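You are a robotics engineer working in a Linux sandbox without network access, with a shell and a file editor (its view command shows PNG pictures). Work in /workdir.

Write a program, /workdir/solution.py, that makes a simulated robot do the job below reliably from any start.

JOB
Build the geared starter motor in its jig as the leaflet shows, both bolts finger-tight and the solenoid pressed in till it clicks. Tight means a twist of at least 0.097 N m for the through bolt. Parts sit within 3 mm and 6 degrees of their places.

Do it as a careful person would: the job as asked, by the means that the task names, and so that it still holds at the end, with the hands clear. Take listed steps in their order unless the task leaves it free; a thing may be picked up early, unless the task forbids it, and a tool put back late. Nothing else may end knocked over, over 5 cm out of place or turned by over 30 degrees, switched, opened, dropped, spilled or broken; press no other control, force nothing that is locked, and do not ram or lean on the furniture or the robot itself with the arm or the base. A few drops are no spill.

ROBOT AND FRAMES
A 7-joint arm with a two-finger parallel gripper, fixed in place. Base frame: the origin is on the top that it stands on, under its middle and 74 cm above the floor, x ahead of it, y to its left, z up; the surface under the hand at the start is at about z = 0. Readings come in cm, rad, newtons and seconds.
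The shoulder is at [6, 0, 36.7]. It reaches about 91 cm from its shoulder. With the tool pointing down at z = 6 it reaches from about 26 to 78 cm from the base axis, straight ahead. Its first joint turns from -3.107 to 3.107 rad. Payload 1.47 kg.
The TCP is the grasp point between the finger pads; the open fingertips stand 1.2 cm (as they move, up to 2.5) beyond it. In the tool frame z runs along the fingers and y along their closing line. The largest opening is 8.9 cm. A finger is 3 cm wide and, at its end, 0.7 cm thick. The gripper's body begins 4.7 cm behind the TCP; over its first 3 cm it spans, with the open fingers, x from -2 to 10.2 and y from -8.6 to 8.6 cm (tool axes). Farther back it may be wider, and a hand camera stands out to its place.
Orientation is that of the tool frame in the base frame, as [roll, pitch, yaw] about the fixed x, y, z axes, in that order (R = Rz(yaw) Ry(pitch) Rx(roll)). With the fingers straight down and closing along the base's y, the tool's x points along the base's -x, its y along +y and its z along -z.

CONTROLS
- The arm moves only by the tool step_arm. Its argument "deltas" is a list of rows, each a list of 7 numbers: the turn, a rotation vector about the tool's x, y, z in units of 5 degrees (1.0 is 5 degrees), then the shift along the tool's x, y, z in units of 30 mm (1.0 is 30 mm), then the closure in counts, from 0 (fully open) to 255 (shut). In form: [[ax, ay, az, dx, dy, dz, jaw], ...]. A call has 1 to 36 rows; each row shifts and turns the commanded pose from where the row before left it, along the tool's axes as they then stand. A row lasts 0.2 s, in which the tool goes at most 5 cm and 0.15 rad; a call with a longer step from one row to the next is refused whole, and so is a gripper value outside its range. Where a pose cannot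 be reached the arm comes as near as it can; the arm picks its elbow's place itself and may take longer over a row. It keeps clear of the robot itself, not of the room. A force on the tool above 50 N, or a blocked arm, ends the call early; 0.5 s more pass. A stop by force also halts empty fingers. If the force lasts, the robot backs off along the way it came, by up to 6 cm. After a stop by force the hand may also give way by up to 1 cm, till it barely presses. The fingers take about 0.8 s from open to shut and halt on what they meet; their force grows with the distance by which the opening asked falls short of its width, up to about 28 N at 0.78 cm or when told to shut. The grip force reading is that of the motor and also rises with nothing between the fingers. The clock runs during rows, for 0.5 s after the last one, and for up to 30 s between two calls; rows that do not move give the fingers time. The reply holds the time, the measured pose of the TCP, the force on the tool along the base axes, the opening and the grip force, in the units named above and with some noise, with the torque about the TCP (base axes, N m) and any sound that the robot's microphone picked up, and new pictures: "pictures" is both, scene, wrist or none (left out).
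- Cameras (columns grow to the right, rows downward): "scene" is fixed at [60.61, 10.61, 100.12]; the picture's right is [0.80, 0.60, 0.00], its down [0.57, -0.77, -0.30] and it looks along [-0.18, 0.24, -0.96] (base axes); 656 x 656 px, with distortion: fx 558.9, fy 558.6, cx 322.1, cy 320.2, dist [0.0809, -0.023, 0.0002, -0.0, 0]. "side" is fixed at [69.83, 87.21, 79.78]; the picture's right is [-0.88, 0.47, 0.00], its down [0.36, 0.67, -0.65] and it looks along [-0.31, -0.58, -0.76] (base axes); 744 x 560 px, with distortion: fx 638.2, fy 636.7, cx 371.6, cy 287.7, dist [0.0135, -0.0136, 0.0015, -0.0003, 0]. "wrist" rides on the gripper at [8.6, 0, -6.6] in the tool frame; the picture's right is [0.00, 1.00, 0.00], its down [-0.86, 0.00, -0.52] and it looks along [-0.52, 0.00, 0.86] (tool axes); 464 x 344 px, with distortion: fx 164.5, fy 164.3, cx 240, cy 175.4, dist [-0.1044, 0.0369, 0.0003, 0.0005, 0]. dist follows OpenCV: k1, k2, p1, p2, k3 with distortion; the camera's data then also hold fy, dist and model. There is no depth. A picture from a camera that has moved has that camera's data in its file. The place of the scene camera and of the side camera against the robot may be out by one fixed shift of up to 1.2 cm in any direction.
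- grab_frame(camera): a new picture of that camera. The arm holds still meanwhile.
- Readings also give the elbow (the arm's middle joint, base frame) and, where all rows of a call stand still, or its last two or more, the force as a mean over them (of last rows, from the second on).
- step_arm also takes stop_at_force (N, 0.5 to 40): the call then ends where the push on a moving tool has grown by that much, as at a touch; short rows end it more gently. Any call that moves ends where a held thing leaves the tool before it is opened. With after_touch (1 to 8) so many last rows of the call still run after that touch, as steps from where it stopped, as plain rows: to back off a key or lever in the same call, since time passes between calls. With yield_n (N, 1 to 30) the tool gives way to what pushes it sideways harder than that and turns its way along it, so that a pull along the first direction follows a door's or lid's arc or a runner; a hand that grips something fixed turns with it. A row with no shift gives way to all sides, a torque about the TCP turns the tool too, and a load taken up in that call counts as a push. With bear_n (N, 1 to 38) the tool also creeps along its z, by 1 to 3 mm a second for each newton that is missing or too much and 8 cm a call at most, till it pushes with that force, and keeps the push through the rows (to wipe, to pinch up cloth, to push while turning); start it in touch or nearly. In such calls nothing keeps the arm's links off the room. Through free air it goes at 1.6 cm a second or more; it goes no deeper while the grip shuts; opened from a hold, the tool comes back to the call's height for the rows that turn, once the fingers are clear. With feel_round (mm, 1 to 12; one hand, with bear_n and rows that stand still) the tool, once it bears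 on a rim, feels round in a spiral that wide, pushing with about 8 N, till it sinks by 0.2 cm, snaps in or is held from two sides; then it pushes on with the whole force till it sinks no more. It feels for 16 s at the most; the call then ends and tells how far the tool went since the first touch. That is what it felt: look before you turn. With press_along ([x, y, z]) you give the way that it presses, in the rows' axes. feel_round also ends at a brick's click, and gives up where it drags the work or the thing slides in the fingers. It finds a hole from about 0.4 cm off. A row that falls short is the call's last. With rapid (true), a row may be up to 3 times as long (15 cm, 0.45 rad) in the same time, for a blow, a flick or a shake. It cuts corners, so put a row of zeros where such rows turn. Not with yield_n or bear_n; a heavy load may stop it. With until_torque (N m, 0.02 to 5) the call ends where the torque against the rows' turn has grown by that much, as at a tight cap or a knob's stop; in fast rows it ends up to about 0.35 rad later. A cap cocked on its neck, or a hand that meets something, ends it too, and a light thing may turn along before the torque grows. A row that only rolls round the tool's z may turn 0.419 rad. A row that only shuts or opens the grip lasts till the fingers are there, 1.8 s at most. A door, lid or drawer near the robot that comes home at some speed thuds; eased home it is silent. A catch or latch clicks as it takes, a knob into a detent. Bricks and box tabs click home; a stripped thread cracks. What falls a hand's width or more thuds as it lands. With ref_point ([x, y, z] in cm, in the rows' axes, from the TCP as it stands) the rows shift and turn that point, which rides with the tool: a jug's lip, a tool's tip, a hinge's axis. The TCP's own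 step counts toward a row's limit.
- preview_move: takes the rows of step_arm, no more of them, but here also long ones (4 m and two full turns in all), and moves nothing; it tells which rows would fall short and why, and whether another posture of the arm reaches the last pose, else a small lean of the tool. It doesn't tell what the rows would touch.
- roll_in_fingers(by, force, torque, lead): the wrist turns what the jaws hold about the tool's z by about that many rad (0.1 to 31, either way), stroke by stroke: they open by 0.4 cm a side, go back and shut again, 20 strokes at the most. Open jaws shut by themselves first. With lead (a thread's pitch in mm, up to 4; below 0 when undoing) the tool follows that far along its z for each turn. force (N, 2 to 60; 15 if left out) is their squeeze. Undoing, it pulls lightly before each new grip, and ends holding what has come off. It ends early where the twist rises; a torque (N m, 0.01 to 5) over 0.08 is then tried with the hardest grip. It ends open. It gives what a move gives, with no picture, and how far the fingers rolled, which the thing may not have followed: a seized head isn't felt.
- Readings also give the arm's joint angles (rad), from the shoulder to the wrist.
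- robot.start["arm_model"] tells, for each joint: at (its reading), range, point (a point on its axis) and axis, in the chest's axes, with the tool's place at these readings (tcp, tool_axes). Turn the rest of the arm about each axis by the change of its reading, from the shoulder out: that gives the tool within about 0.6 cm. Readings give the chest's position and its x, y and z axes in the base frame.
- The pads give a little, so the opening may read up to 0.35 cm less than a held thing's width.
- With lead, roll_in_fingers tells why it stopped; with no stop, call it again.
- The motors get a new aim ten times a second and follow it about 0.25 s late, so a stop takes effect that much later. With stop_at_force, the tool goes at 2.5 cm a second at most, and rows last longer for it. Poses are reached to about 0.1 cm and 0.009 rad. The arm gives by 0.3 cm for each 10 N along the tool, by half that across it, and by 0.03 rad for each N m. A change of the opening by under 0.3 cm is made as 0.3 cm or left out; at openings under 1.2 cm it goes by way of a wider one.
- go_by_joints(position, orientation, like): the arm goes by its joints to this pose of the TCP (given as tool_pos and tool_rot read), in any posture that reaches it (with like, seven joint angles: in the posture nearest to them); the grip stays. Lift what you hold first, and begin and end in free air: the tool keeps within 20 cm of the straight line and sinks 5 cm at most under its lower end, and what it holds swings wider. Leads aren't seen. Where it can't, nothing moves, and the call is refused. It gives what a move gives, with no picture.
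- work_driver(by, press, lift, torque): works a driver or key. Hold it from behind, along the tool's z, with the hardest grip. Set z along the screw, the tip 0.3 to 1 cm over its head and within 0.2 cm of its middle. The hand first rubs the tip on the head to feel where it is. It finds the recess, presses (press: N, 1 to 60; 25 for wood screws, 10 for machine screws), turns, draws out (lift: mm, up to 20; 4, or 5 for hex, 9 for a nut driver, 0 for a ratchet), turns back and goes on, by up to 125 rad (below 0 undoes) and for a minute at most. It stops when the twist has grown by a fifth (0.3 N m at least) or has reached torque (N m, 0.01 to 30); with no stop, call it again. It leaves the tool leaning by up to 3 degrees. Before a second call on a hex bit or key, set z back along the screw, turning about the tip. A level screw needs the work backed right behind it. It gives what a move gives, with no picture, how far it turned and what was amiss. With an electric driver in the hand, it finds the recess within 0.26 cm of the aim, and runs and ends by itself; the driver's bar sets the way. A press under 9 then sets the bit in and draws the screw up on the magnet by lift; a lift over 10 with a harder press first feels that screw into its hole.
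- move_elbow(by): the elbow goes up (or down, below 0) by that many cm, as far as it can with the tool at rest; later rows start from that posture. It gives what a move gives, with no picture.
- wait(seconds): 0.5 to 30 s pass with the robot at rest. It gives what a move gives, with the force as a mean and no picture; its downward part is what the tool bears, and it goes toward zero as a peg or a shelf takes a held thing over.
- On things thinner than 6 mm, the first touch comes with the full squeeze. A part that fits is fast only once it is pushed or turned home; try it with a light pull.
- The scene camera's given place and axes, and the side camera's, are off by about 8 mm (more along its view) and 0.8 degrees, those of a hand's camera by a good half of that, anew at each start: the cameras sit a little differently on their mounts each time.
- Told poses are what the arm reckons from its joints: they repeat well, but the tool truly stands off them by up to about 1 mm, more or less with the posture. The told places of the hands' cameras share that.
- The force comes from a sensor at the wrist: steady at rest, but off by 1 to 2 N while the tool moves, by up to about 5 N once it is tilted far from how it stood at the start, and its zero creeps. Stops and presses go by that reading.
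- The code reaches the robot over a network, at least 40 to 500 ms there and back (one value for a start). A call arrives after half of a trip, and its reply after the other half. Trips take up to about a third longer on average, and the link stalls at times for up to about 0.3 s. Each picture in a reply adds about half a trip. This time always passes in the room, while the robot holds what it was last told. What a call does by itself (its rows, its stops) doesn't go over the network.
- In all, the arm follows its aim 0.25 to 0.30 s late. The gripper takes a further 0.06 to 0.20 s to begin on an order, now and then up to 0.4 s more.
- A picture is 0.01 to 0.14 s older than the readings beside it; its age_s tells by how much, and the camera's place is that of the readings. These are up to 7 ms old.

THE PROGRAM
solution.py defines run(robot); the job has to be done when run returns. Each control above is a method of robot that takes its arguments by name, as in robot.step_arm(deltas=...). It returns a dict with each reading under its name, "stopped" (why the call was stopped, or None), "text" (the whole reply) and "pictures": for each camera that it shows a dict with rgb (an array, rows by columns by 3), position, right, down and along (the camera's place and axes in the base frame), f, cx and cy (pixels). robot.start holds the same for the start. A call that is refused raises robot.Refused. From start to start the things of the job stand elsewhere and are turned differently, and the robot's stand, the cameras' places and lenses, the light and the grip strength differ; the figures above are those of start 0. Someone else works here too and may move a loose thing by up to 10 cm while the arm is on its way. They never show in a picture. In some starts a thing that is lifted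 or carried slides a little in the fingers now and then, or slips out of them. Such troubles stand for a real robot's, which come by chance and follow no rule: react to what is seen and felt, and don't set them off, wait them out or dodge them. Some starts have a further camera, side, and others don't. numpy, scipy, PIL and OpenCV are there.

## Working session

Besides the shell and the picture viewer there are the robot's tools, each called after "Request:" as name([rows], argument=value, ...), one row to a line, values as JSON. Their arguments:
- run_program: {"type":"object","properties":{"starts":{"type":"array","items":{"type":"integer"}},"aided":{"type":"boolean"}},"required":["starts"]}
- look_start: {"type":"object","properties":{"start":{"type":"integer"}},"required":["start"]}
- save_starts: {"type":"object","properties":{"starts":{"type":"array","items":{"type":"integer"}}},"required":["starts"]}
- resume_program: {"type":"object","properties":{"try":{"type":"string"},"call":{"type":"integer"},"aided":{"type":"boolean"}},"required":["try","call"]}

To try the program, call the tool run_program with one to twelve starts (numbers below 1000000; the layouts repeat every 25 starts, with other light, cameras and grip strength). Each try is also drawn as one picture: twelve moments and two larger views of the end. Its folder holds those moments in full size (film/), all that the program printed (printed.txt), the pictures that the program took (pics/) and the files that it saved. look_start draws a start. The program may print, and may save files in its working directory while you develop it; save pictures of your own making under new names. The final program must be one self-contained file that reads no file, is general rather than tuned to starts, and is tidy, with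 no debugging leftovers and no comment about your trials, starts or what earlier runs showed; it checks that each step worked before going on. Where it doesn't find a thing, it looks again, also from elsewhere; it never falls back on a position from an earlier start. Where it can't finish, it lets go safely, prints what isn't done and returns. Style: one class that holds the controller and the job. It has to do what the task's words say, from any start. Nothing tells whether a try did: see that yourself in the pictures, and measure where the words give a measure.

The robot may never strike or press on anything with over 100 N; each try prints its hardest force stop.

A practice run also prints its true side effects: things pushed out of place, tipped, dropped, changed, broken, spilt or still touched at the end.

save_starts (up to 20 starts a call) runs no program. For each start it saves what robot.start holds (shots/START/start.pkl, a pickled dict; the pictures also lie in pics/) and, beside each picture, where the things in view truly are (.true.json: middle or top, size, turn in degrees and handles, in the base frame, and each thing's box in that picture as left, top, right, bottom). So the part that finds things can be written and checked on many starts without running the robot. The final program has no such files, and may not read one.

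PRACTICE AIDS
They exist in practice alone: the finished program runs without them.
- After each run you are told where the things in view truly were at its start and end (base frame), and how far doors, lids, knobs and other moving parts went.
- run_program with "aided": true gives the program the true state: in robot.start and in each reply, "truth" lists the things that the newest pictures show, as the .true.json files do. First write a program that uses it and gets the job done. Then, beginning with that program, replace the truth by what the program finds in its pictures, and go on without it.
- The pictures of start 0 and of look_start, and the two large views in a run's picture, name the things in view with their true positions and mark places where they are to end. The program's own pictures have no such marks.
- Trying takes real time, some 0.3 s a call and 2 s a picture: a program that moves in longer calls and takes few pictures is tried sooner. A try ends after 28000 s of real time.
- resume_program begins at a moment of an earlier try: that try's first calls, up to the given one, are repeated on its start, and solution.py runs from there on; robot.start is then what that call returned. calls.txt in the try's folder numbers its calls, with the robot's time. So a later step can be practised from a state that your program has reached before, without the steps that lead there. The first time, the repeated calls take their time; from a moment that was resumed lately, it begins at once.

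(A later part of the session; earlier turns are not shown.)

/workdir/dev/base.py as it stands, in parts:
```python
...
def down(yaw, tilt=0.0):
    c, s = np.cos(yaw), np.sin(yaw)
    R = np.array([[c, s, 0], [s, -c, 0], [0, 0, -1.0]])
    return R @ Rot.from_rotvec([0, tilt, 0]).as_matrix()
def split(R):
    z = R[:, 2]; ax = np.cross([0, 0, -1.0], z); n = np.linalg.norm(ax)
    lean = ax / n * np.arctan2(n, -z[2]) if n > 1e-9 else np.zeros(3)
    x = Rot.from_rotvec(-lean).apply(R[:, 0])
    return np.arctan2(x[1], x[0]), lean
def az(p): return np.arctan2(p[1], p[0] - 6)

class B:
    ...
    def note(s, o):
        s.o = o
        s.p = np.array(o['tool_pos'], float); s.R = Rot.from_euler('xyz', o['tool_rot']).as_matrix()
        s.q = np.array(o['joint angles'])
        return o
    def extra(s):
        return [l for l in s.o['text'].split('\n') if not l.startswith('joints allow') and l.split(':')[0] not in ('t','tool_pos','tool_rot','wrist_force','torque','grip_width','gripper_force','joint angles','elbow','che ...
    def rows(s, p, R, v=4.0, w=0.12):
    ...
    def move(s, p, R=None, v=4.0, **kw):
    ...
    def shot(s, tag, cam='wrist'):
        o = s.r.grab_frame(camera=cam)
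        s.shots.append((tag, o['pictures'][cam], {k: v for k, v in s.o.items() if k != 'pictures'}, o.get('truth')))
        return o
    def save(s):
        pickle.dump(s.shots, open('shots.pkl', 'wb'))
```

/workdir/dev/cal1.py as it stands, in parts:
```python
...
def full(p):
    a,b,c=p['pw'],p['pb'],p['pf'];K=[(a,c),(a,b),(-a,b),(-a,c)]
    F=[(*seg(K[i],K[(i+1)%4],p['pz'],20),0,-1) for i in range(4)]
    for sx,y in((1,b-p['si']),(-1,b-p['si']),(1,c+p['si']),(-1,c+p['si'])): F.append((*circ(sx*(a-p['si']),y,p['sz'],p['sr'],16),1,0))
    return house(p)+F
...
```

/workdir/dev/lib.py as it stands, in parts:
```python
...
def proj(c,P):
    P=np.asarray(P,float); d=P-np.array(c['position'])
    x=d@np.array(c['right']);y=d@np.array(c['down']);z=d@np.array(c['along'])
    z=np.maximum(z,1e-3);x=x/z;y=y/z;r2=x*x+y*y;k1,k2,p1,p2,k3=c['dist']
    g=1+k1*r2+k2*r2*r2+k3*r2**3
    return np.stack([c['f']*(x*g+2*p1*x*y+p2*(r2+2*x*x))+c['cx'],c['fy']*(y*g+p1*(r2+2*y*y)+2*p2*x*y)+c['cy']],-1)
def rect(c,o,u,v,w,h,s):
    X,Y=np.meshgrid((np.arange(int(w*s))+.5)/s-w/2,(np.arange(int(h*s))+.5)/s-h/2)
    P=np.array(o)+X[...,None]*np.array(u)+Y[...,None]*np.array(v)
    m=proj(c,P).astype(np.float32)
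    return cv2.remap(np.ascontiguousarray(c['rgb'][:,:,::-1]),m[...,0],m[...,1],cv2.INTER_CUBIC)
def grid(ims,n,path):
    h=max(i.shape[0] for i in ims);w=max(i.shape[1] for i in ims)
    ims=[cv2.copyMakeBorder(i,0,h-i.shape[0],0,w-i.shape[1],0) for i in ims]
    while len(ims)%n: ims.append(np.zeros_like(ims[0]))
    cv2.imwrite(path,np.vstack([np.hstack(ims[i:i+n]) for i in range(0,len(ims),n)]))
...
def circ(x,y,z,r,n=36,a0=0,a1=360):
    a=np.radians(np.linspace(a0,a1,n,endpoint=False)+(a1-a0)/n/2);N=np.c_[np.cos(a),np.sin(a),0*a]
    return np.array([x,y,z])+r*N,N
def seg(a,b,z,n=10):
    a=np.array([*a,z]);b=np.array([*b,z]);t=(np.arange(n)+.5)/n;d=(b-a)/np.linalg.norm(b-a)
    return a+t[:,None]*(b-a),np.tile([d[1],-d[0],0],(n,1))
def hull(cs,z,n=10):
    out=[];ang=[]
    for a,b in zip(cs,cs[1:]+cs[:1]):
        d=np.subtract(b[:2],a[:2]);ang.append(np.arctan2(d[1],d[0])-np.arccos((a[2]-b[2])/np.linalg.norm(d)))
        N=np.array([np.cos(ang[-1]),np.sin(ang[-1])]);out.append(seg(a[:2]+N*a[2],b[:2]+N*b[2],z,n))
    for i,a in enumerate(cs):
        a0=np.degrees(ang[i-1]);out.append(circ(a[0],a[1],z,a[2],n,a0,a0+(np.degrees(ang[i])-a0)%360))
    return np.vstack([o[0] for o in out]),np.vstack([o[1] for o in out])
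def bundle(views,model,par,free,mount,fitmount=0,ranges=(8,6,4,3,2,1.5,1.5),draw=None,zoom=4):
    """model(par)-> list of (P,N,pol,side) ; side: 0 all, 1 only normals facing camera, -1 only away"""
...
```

```bash
cd /workdir; cat > dev/cal3.py <<'E'
exec(open('/workdir/dev/cal1.py').read().split('par=dict')[0])
p,m=pickle.load(open('/workdir/dev/c7b.pkl','rb'))
m[:3]-=np.array([0,-.5169,.856])*.11
pickle.dump(m,open('/workdir/dev/m7.pkl','wb'))
draw=[]
def go(name,model,extra,free,yaw=None,ranges=(3,2,1.5,1.5,1.5)):
    W=[s for s in S if s[0]==name];t=min([x for x in W[0][3] if x['name']==name],key=lambda x:np.hypot(*(np.array(x['centre'][:2])-W[0][2]['tool_pos'][:2])))
    print('---',name,t['centre'],round(np.radians(t['yaw']),3))
    par=dict(x=t['centre'][0],y=t['centre'][1],yaw=np.radians(t['yaw']),**extra);d=[]
    bundle([w[1] for w in W],model,par,['x','y']+free.split(),m,0,ranges=ranges,draw=d,zoom=380);draw.append(d[1])
go('drive shaft',lambda p:[(*circ(0,0,p['h'],p['R']),0,0)]+[(*circ(p['d']*np.cos(a),p['d']*np.sin(a),p['hp'],p['r'],12),1,0) for a in np.radians([90,210,330])],dict(h=6,R=2.2,d=1.35,hp=7,r=.17),'yaw h R d hp r')
go('planet gear',lambda p:[(*circ(0,0,p['h'],p['r'],16),-1,0),(*circ(0,0,p['h2'],p['R'],48),1,0)],dict(h=1,r=.24,h2=1,R=.73),'h r h2 R',ranges=(2,1.5,1.5))
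go('ring gear',lambda p:[(*circ(0,0,p['h'],p['R']),1,0),(*circ(0,0,p['h2'],p['r'],60),-1,0)],dict(h=2.4,h2=2.4,R=2.7,r=2.2),'h R h2 r')
go('gear shield',lambda p:[(*circ(0,0,p['h'],p['R']),1,0),(*circ(0,0,p['h2'],p['r2']),1,1),(*circ(0,0,p['h3'],p['r3']),-1,0)],dict(h=.3,R=2.7,h2=1.4,r2=1.1,h3=1.25,r3=.55),'h R r2 h3 r3')
go('armature',lambda p:[(*circ(0,0,p['h'],p['r'],20),1,0),(*circ(0,0,p['h2'],p['r2']),0,0),(*circ(0,0,p['h3'],p['r3']),1,1),(*circ(0,0,p['h4'],p['r4']),1,1)],dict(h=12.5,r=.35,h2=11.2,r2=1.1,h3=9.3,r3=1.7,h4=9.0,r4=2.0),'h r h2 r2 h3 r3 h4',ranges=(3.4,3,2,1.5,1.5))
go('field casing',lambda p:[(*circ(0,0,p['h'],p['R']),-1,-1),(*circ(0,0,p['h2'],p['R']),-1,1),(*circ(0,0,p['h3'],p['R']),1,1),(*circ(0,0,p['h4'],p['r4']),-1,0)],dict(h=8.2,R=3.1,h2=7,h3=6.5,h4=7.8,r4=2.15),'h R h2 h3 h4 r4',ranges=(3.4,3,2,1.5,1.5))
def bp(p):
    F=[(*circ(0,0,p['h'],p['R']),0,0),(*circ(0,0,p['h'],p['r']),-1,0)]
    for k in range(4):
        R=Rot.from_rotvec([0,0,k*np.pi/2]).as_matrix()[:2,:2];K=[R@a for a in([p['b'],-p['w']],[p['b'],p['w']],[p['a'],p['w']],[p['a'],-p['w']])]
        q=[seg(K[i],K[(i+1)%4],p['h2'],4) for i in range(4)];F.append((np.vstack([a[0] for a in q]),np.vstack([a[1] for a in q]),1,0))
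    return F
go('brush plate',bp,dict(h=.3,R=3.1,r=1.2,a=1.4,b=2.5,w=.6,h2=1.3),'yaw h R r a b w h2')
go('end cover',lambda p:[(*hull([np.array(a) for a in([p['e'],0,p['re']],[0,0,p['R']],[-p['e'],0,p['re']],[0,0,p['R']])],p['h']),1,0),(*circ(0,0,p['h2'],p['r2']),1,1)]+[(*circ(s*p['e2'],0,p['h3'],p['r3'],16),-1,0) for s in(1,-1)],dict(e=4,re=.9,R=3.1,h=2,h2=3.2,r2=1.0,e2=4,h3=1.85,r3=.38),'yaw e re R h r2 e2 h3 r3',ranges=(3.4,3,2,1.5,1.5))
def hexa(p):
    K=[p['f']/.866*np.array([np.cos(a),np.sin(a)]) for a in np.radians(np.arange(6)*60)]
    return [(*seg(K[i],K[(i+1)%6],p['h'],5),1,0) for i in range(6)]+[(*circ(0,0,p['h2'],p['R']),1,1)]
go('through bolt',hexa,dict(f=.55,h=12.6,h2=11.7,R=.75),'yaw f h h2',ranges=(3.4,3,2,1.5,1.5))
go('solenoid',lambda p:[(*circ(0,0,p['h'],p['R']),-1,-1),(*circ(0,0,p['h2'],p['R']),-1,1)]+[(*circ(s*p['e'],0,p['h3'],p['r3'],12),1,0) for s in(1,-1)],dict(h=10.7,R=1.9,h2=9.9,e=1.0,h3=11.7,r3=.28),'yaw h R h2 e h3 r3',ranges=(3.4,3,2,1.5,1.5))
grid(draw,5,'/workdir/dev/a.png')
E
python3 dev/cal3.py | grep -v mad/view
```

```text
--- drive shaft [39.0, -4.5, 3.5] 1.885
mad/feat [0.326 0.221 0.251 0.312]
{'x': 39.036, 'y': -4.521, 'yaw': 1.884, 'h': 5.918, 'R': 2.173, 'd': 1.357, 'hp': 6.893, 'r': 0.235}
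--- planet gear [60.0, -12.6, 0.5] 1.99
mad/feat [0.163 0.544]
{'x': 59.968, 'y': -12.509, 'h': 0.95, 'r': 0.268, 'h2': 0.953, 'R': 0.812}
--- ring gear [50.2, 4.7, 1.2] -1.641
mad/feat [0.2   0.397]
{'x': 50.17, 'y': 4.784, 'h': 2.26, 'R': 2.716, 'h2': 2.246, 'r': 2.213}
--- gear shield [55.0, -6.9, 0.7] 1.536
mad/feat [0.186 0.381 0.167]
{'x': 54.958, 'y': -6.838, 'h': 0.407, 'R': 2.692, 'r2': 1.126, 'h3': 1.189, 'r3': 0.53}
--- armature [27.4, -6.6, 7.6] 2.356
mad/feat [0.179 0.287 0.194 0.154]
{'x': 27.4, 'y': -6.552, 'h': 12.382, 'r': 0.398, 'h2': 11.183, 'r2': 1.107, 'h3': 9.477, 'r3': 1.701, 'h4': 8.959}
--- field casing [51.9, -37.1, 4.1] 0.279
mad/feat [0.194 0.176 0.157 0.168]
{'x': 51.968, 'y': -37.11, 'h': 8.197, 'R': 3.098, 'h2': 7.416, 'h3': 6.77, 'h4': 7.629, 'r4': 2.088}
--- brush plate [68.5, -16.2, 0.7] 1.222
mad/feat [0.323 0.412 0.313 0.248 0.281 0.289]
{'x': 68.549, 'y': -16.198, 'yaw': 1.223, 'h': 0.306, 'R': 3.074, 'r': 1.158, 'a': 1.405, 'b': 2.387, 'w': 0.589, 'h2': 1.293}
--- end cover [69.4, -31.0, 1.6] 2.182
mad/feat [0.231 0.366 0.31  0.299]
{'x': 69.459, 'y': -31.015, 'yaw': 2.184, 'e': 4.004, 're': 0.913, 'R': 3.098, 'h': 2.083, 'r2': 1.145, 'e2': 4.016, 'h3': 1.958, 'r3': 0.351}
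--- through bolt [27.4, 6.9, 6.3] 2.356
mad/feat [0.367 0.609 0.313 0.425 0.481 0.248 0.258]
{'x': 27.379, 'y': 6.788, 'yaw': 2.337, 'f': 0.581, 'h': 12.573, 'h2': 11.55}
--- solenoid [38.4, 4.5, 7.9] 2.356
mad/feat [0.241 0.196 0.355 0.41 ]
{'x': 38.421, 'y': 4.399, 'yaw': 2.353, 'h': 10.487, 'R': 1.89, 'h2': 9.572, 'e': 0.996, 'h3': 11.657, 'r3': 0.273}
```

View /workdir/dev/a.png

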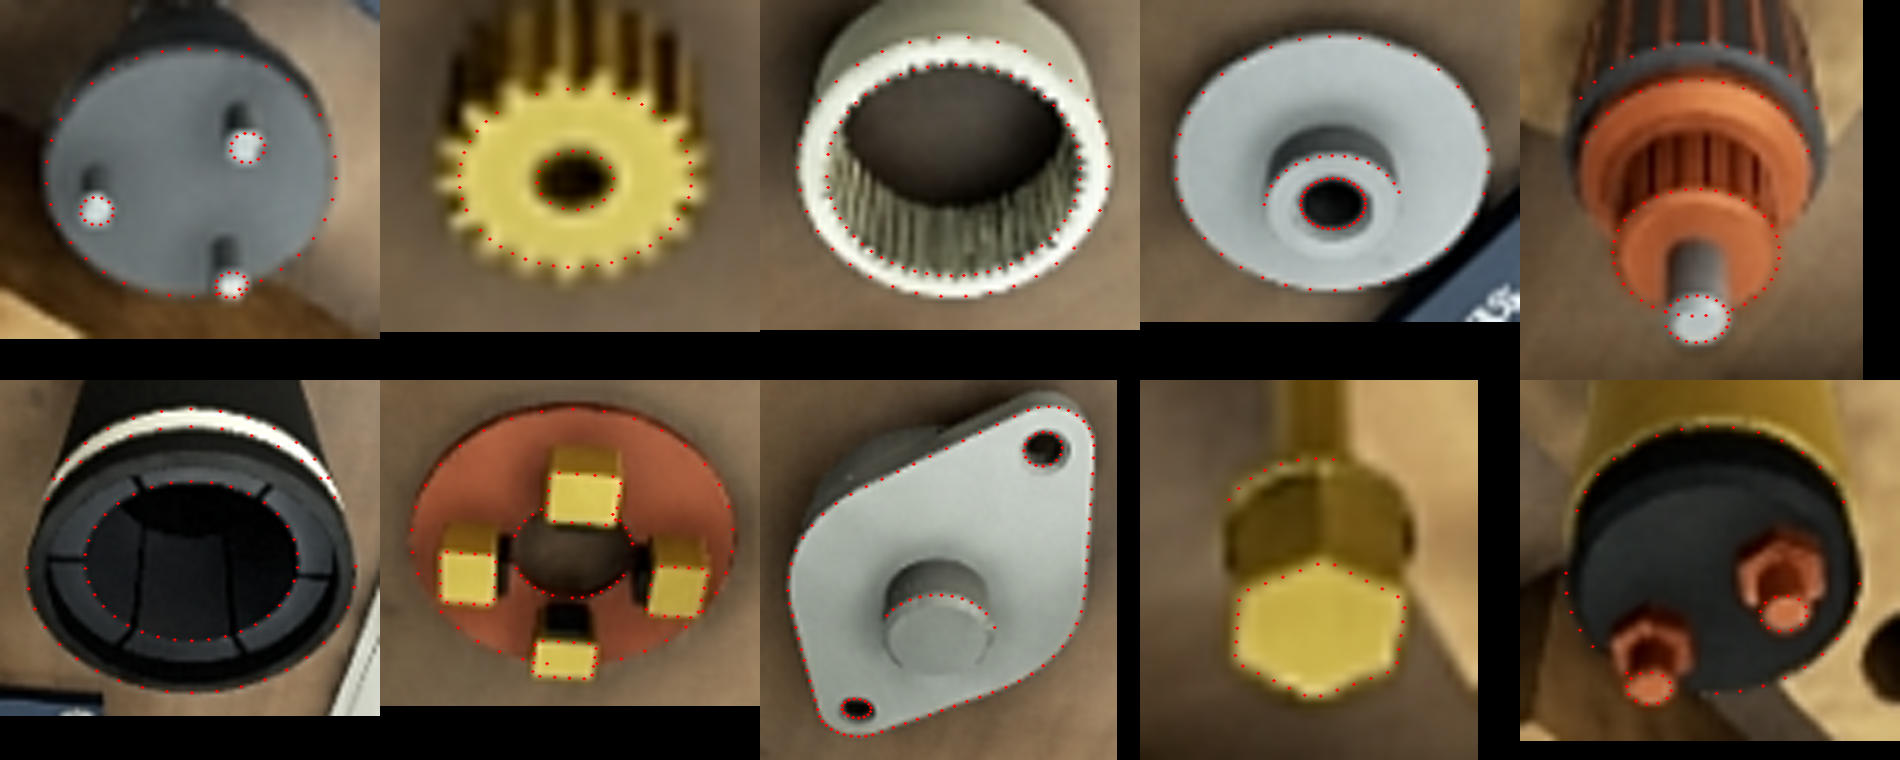

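```bash
cd /workdir
python3 - <<'E'
import sys; sys.path.insert(0,'/workdir/dev')
from lib import *
import json,collections
for cam in('scene','wrist'):
  D=collections.defaultdict(list)
  for i in range(25):
    d=pickle.load(open(f'shots/{i}/start.pkl','rb'));c=d['pictures'][cam]
    T=json.load(open(f'shots/{i}/pics/000_{cam}.true.json'))['things']
    a=[x for x in json.load(open(f'shots/{i}/pics/000_side.true.json'))['things'] if x['name']=='armature'][0]
    th=np.radians(a['yaw']);u=np.array([np.cos(th),np.sin(th),0]);v=np.array([-u[1],u[0],0]);J=np.array([*a['centre'][:2],0])-17*u-5.3*v
    def px(P):
        p=proj(c,np.array(P));h,w=c['rgb'].shape[:2];p=p[(p[:,0]>0)&(p[:,1]>0)&(p[:,0]<w-1)&(p[:,1]<(h-1 if cam=='scene' else 200))].round().astype(int)
        return np.median(c['rgb'][p[:,1],p[:,0]],0) if len(p) else np.full(3,np.nan)
    Z=np.array([0,0,1.])
    D['house'].append(px([J+6*Z+x*u+y*v for x in(-2,-1,0,1,2) for y in(-2,-3,-4)]))
    D['plate'].append(px([J+x*u+y*v for x in(-6,6) for y in(-8,-6,2,4)]))
    D['wood'].append(px([J+x*u+y*v for x in range(-30,10,3) for y in range(-22,5,3)]))
    for t in T:
        l,tp,r,b=t['box'];im=c['rgb'][max(tp,0):b,max(l,0):r].reshape(-1,3).astype(float)
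        if len(im)<20: continue
        key={'planet gear':im[:,1]-im[:,2],'ring gear':im[:,2],'gear shield':im[:,2],'end cover':im[:,2],'field casing':-im[:,0],'brush plate':im[:,0]-im[:,1],'drive shaft':im[:,2]*1.2-im[:,0]}.get(t['name'])
        if key is not None: D[t['name']].append(np.median(im[key>=np.percentile(key,70)],0))
  for k,a in D.items():
    a=np.array(a)+10;f=np.c_[np.log(a[:,0]/a[:,1]),np.log(a[:,2]/a[:,1]),a[:,1]-10]
    print(cam,k.ljust(13),*[np.nanpercentile(f[:,j],[5,25,50,75,95]).round(2) for j in range(3)])
E
cat dev/base.py > solution.py; cat >> solution.py <<'E'

def run(robot):
    b = B(robot)
    def sync(o):
        b.note(o); b.cp, b.cR = b.p.copy(), b.R.copy(); print('sync', b.p, b.q, o['t'], b.extra())
    try:
        b.move([b.p[0], b.p[1], 36])
        b.move([42, -14, 36], down(2.0))
        sync(robot.move_elbow(by=20))
        b.move([42, -14, 20], down(1.0)); b.move([55, -25, 20], down(-1.0)); b.move([35, 10, 20], down(0)); b.move([42, -14, 36], down(0))
        sync(robot.go_by_joints(position=[42, -14, 36], orientation=[np.pi, 0, 0], like=[az([42, -14]), -0.2, 0, 2.2, 0, 1.0, -0.37]))
        for p, y in (([42, -14, 20], 1), ([42, -14, 14], 2.2), ([42, -14, 14], 2.5), ([42, -14, 14], -2.9), ([42, -14, 14], -3.2), ([55, -25, 20], -1), ([35, 10, 20], 0), ([70, -20, 14], 0), ([28, 0, 20], 0), ([42, -14, 14], 1), ([42, -14, 36], 0), ([20, 40, 36], 1)):
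            b.move(p, down(y))
        b.shot('scene', 'scene'); b.shot('side', 'side')
        b.move([42, 0, 30], down(0))
        for z in (3, 9, 20):
            for r in (12, 14, 16, 18, 20, 22, 70, 72, 74, 78, 82, 86):
                ok = []
                for t in (0, 10, 20, 30, 40, 50):
                    b.cp, b.cR = b.p.copy(), b.R.copy()
                    o = robot.preview_move(deltas=b.rows([6 + r, 0, z], down(0, np.radians(t if r > 40 else -t)), v=10, w=.3))
                    if not o.get('would fall short'): ok.append(t); break
                    last = o['text']
                print(z, r, ok, last[-150:] if ok != [0] else o['text'])
    finally:
        b.save()
    print(' ' * 3000)
E
```

```text
Traceback (most recent call last):
  File "<stdin>", line 19, in <module>
KeyError: 'box'
```

Request:
run_program(starts=[7], aided=true)

```text
start 7: the program ran to its end; ended at 69 s after 99 calls; force stops 0; side effects: none; picture: runs/007_start7/film.png
truly, at the start (base frame, cm): drive shaft middle [39.0, -4.5, 3.5], turned 108.0 degrees; planet gear middle [60.0, -12.6, 0.5], turned 114.0 degrees; planet gear middle [76.6, -17.4, 0.5], turned 141.0 degrees; planet gear middle [57.2, -18.0, 0.5], turned 8.0 degrees; ring gear middle [50.2, 4.7, 1.2], turned -94.0 degrees; gear shield middle [55.0, -6.9, 0.7], turned 88.0 degrees; armature middle [27.4, -6.6, 7.6], turned 135.0 degrees; field casing middle [51.9, -37.1, 4.1], turned 16.0 degrees; brush plate middle [68.5, -16.2, 0.7], turned 70.0 degrees; end cover middle [69.4, -31.0, 1.6], turned 125.0 degrees; through bolt middle [27.4, 6.9, 6.3], turned 135.0 degrees; through bolt middle [22.8, 2.3, 6.3], turned 135.0 degrees; solenoid middle [38.4, 4.5, 7.9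], turned 135.0 degrees
truly, at the end (base frame, cm): drive shaft middle [39.0, -4.5, 3.5], turned 108.0 degrees; planet gear middle [60.0, -12.6, 0.5], turned 114.0 degrees; planet gear middle [76.6, -17.4, 0.5], turned 141.0 degrees; planet gear middle [57.2, -18.0, 0.5], turned 8.0 degrees; ring gear middle [50.2, 4.7, 1.2], turned -94.0 degrees; gear shield middle [55.0, -6.9, 0.7], turned 88.0 degrees; armature middle [27.4, -6.6, 7.6], turned 135.0 degrees; field casing middle [51.9, -37.1, 4.1], turned 16.0 degrees; brush plate middle [68.5, -16.2, 0.7], turned 70.0 degrees; end cover middle [69.4, -31.0, 1.6], turned 125.0 degrees; through bolt middle [27.4, 6.9, 6.3], turned 135.0 degrees; through bolt middle [22.8, 2.3, 6.3], turned 135.0 degrees; solenoid middle [38.4, 4.5, 7.9], turned 135.0 degrees
```

```bash
cd /workdir; sed -e 's/ F \[.*8.88//' runs/007_start7/printed.txt | cut -c1-175 | grep -v "^ *$" | awk 'NR<21{print} NR>=21{print substr($0,1,110)}'; cat > dev/col.py <<'E'
import sys; sys.path.insert(0,'/workdir/dev')
from lib import *
import json,collections
for cam in('scene','wrist'):
  D=collections.defaultdict(list)
  for i in range(25):
    d=pickle.load(open(f'shots/{i}/start.pkl','rb'));c=d['pictures'][cam]
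    T=json.load(open(f'shots/{i}/pics/000_{cam}.true.json'))['things']
    a=[x for x in json.load(open(f'shots/{i}/pics/000_side.true.json'))['things'] if x['name']=='armature'][0]
    th=np.radians(a['yaw']);u=np.array([np.cos(th),np.sin(th),0]);v=np.array([-u[1],u[0],0]);J=np.array([*a['centre'][:2],0])-17*u-5.3*v
    def px(P):
        p=proj(c,np.array(P));h,w=c['rgb'].shape[:2];p=p[(p[:,0]>0)&(p[:,1]>0)&(p[:,0]<w-1)&(p[:,1]<(h-1 if cam=='scene' else 200))].round().astype(int)
        return np.median(c['rgb'][p[:,1],p[:,0]],0) if len(p) else np.full(3,np.nan)
    Z=np.array([0,0,1.])
    D['house'].append(px([J+6*Z+x*u+y*v for x in(-2,-1,0,1,2) for y in(-2,-3,-4)]))
    D['plate'].append(px([J+x*u+y*v for x in(-6,6) for y in(-8,-6,2,4)]))
    D['wood'].append(px([J+x*u+y*v for x in range(-30,10,3) for y in range(-22,5,3)]))
    for t in T:
        if 'box' not in t: continue
        l,tp,r,b=t['box'];im=c['rgb'][max(tp,0):b,max(l,0):r].reshape(-1,3).astype(float)
        if len(im)<20: continue
        key={'planet gear':im[:,1]-im[:,2],'ring gear':im[:,2],'gear shield':im[:,2],'end cover':im[:,2],'field casing':-im[:,0],'brush plate':im[:,0]-im[:,1],'drive shaft':im[:,2]*1.2-im[:,0]}.get(t['name'])
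        if key is not None: D[t['name']].append(np.median(im[key>=np.percentile(key,70)],0))
  for k,a in D.items():
    a=np.array(a)+10;f=np.c_[np.log(a[:,0]/a[:,1]),np.log(a[:,2]/a[:,1]),a[:,1]-10]
    print(cam,k.ljust(13),*[np.nanpercentile(f[:,j],[5,50,95]).round(2) for j in range(3)])
S=pickle.load(open('/workdir/runs/007_start7/shots.pkl','rb'))
ims=[]
for c in (pickle.load(open(f'shots/1/start.pkl','rb'))['pictures']['scene'],pickle.load(open(f'shots/1/start.pkl','rb'))['pictures']['side'],pickle.load(open(f'shots/0/start.pkl','rb'))['pictures']['side']):
    im=rect(c,[0,0,10],[1,0,0],[0,-1,0],50,50,8)
    for k in range(0,400,40): cv2.line(im,(k,0),(k,480),(255,255,0),1);cv2.line(im,(0,k),(600,k),(255,255,0),1)
    ims.append(im)
ims.append(cv2.resize(S[1][1]['rgb'][:,:,::-1],(530,400)))
grid(ims,4,'dev/a.png')
E
python3 dev/col.py
```

```text
move [40.17  9.92 36.  ] err [-0.01  0.02 -0.06] [-0.002 -0.    -0.   ] q [ 1.281 -0.632 -0.806  2.321 -0.459  1.318 -2.438] t 0.8 []
move [ 42 -14  36] err [-0.01 -0.04 -0.04] [-0.     0.005 -0.003] q [ 0.827 -0.616 -0.981  2.222 -0.513  1.33  -1.925] t 3.4 []
sync [ 41.97 -13.96  35.95] [ 0.218 -0.349 -0.522  2.248 -0.18   1.208 -2.218] 4.8 ['out of reach, approached as far as the arm can: row 1']
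move [ 42 -14  20] err [ 0.05 -0.12  0.02] [-0.004 -0.007  0.003] q [ 0.106 -0.072 -0.478  2.52  -0.063  0.684 -1.318] t 7.2 []
move [ 55 -25  20] err [-0.02 -0.14  0.04] [-0.002  0.003  0.009] q [ 0.063  0.489 -0.604  1.868  0.346  0.888  0.304] t 11.2 []
move [35 10 20] err [ 0.09 -0.11 -0.04] [-0.006  0.003  0.007] q [ 0.581 -0.347 -0.269  2.786 -0.152  0.695  0.45 ] t 14.0 []
move [ 42 -14  36] err [ 0.03 -0.07  0.05] [-0.002  0.001  0.009] q [ 0.363 -0.386 -0.642  2.246 -0.244  1.216 -0.15 ] t 16.3 []
sync [ 42.01 -13.98  36.  ] [-3.670e-01 -3.020e-01 -5.000e-03  2.253e+00  2.000e-03  1.189e+00
 -3.700e-01] 17.9 []
move [ 42 -14  20] err [ 0.04 -0.01 -0.03] [ 0.004 -0.002 -0.004] q [-0.253 -0.061 -0.119  2.517 -0.012  0.691 -1.363] t 20.3 []
move [ 42 -14  14] err [-0.03  0.02 -0.08] [ 0.006  0.002 -0.003] q [-0.265  0.103 -0.103  2.553  0.016  0.49  -2.583] t 23.1 []
move [ 42 -14  14] err [-0.04 -0.02 -0.11] [ 0.004  0.002 -0.001] q [-0.29   0.105 -0.079  2.553  0.01   0.489 -2.878] t 24.3 []
move [ 42 -14  14] err [-0.03 -0.03 -0.08] [0.004 0.002 0.003] q [ 0.145  0.117 -0.501  2.555  0.112  0.487  2.45 ] t 34.8 []
move [ 42 -14  14] err [-0.01 -0.03 -0.06] [0.004 0.002 0.005] q [ 0.175  0.119 -0.529  2.553  0.119  0.489  2.747] t 36.0 []
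move [ 55 -25  20] err [-0.04 -0.02 -0.01] [-0.008 -0.002  0.004] q [-0.267  0.424 -0.225  1.873  0.115  0.862  0.456] t 40.5 []
move [35 10 20] err [ 0.08 -0.03 -0.02] [-0.004 -0.002 -0.   ] q [ 0.194 -0.335  0.147  2.78   0.07   0.698  0.279] t 44.1 []
move [ 70 -20  14] err [ 0.09 -0.04  0.05] [-0.006 -0.004  0.002] q [-0.248  0.92  -0.084  1.213  0.072  1.014 -0.335] t 47.9 []
move [28  0 20] err [0.06 0.09 0.04] [-0.007  0.002  0.   ] q [-1.200e-02 -7.590e-01  2.800e-02  3.054e+00  1.700e-02  8.460e-01
 -2.000e-03] t 50.9 []
move [ 42 -14  14] err [-0.02  0.1  -0.03] [ 0.004 -0.005  0.007] q [-0.012  0.108 -0.346  2.553  0.068  0.492 -1.408] t 54.0 []
move [ 42 -14  36] err [-0.02  0.15  0.01] [-0.004 -0.003  0.005] q [-0.091 -0.311 -0.246  2.251 -0.084  1.196
move [20 40 36] err [ 0.22  0.05 -0.15] [ 0.006 -0.002  0.002] q [ 0.538 -0.211  0.639  2.128  0.14   1.189  0
move [42  0 30] err [ 0.07  0.22 -0.03] [-0.004 -0.002  0.004] q [-2.000e-03 -3.350e-01  9.000e-03  2.461e+00 
  1.000e-02] t 64.8 []
3 12 [20]  0.8 cm and 0.0 rad; no clear posture reaches the last pose from here; it does with the tool turned 
3 14 [0] every row is in reach
3 16 [0] every row is in reach
3 18 [0] every row is in reach
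3 20 [0] every row is in reach
3 22 [0] every row is in reach
3 70 [0] every row is in reach
3 72 [0] every row is in reach
3 74 [10] t by 2.4 cm and 0.0 rad; no clear posture reaches the last pose from here; it does with the tool tur
3 78 [20] t by 2.7 cm and 0.0 rad; no clear posture reaches the last pose from here; it does with the tool tur
3 82 [30] would fall short: row 6 (row 6: the arm is stretched; short by 3.4 cm and 0.017 rad; no clear postur
3 86 [] would fall short: row 6 (row 6: the arm is stretched; short by 1.8 cm and 0.035 rad; no clear posture 
9 12 [20] would fall short: row 4 (row 4: the arm would meet the robot's body; short by 2.7 cm and 0.017 rad; 
9 14 [10] would fall short: row 4 (row 4: the arm would meet the robot's body; short by 5.6 cm and 0.0 rad; an
9 16 [10] ld fall short: row 3 (row 3: joint 4 at its end (1 is at the shoulder); short by 2.4 cm and 0.0 rad;
9 18 [0] every row is in reach
9 20 [0] every row is in reach
9 22 [0] every row is in reach
9 70 [0] every row is in reach
9 72 [0] every row is in reach
9 74 [10] by 1.7 cm and 0.0 rad; no clear posture reaches the last pose from here; it does with the tool turne
9 78 [20] t by 1.8 cm and 0.0 rad; no clear posture reaches the last pose from here; it does with the tool tur
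9 82 [30] would fall short: row 6 (row 6: the arm is stretched; short by 2.3 cm and 0.017 rad; no clear postur
9 86 [50] would fall short: row 6 (row 6: the arm is stretched; short by 1.0 cm and 0.017 rad; no clear postur
20 12 [10] fall short: row 3 (row 3: joint 2, 4 at its end (1 is at the shoulder); short by 1.6 cm and 0.0 rad
20 14 [0] every row is in reach
20 16 [0] every row is in reach
20 18 [0] every row is in reach
20 20 [0] every row is in reach
20 22 [0] every row is in reach
20 70 [0] every row is in reach
20 72 [0] every row is in reach
20 74 [10] by 2.2 cm and 0.0 rad; no clear posture reaches the last pose from here; it does with the tool turn
20 78 [20] y 1.8 cm and 0.0 rad; no clear posture reaches the last pose from here; it does with the tool turne
20 82 [30] by 2.0 cm and 0.017 rad; no clear posture reaches the last pose from here; it does with the tool tu
20 86 [40] would fall short: row 6 (row 6: the arm is stretched; short by 2.7 cm and 0.035 rad; no clear postu
scene house         [-0.03  0.01  0.05] [-0.09 -0.04  0.  ] [163.8 188.  214.4]
scene plate         [-0.16 -0.11  0.16] [-0.1   0.17  0.22] [64.1 86.5 98. ]
scene wood          [0.14 0.2  0.24] [-0.25 -0.17 -0.14] [ 98.5 121.  138. ]
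scene drive shaft   [-0.06 -0.02  0.04] [-0.04  0.03  0.07] [ 86.4 116.  137.6]
scene planet gear   [0.   0.08 0.13] [-0.58 -0.47 -0.36] [198.65 227.   254.35]
scene ring gear     [-0.01  0.02  0.05] [-0.09 -0.05 -0.02] [216.2 236.  254.6]
scene gear shield   [-0.04  0.    0.03] [-0.04 -0.01  0.02] [196.4 223.  253.6]
scene field casing  [0.   0.   0.09] [-0.09  0.    0.  ] [1. 2. 3.]
scene brush plate   [0.44 0.51 0.56] [-0.38 -0.3  -0.26] [ 88.2 103.  126.2]
scene end cover     [-0.03  0.01  0.04] [-0.07 -0.03  0.  ] [180.2 202.  218.6]
wrist house         [-0.03  0.    0.05] [-0.1  -0.04  0.01] [157.07 189.   213.9 ]
wrist plate         [-0.18 -0.14 -0.06] [0.1  0.18 0.26] [48.3  75.   99.02]
wrist wood          [0.15 0.23 0.32] [-0.3  -0.25 -0.16] [ 58.    97.75 129.05]
wrist drive shaft   [-0.07 -0.02  0.05] [-0.07  0.01  0.09] [ 66.4  98.  139.7]
wrist planet gear   [0.06 0.12 0.19] [-0.69 -0.51 -0.37] [129.55 194.   234.1 ]
wrist ring gear     [0.01 0.04 0.1 ] [-0.18 -0.08 -0.04] [162.15 205.5  238.  ]
wrist gear shield   [-0.03 -0.    0.04] [-0.09 -0.02  0.03] [161.05 196.5  223.85]
wrist field casing  [0.   0.06 0.15] [-0.14 -0.07  0.04] [3. 5. 9.]
wrist brush plate   [0.42 0.48 0.61] [-0.5  -0.38 -0.28] [ 78.15  95.75 120.57]
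wrist end cover     [-0.03  0.01  0.1 ] [-0.14 -0.05  0.01] [ 93.5 189.  226. ]
```

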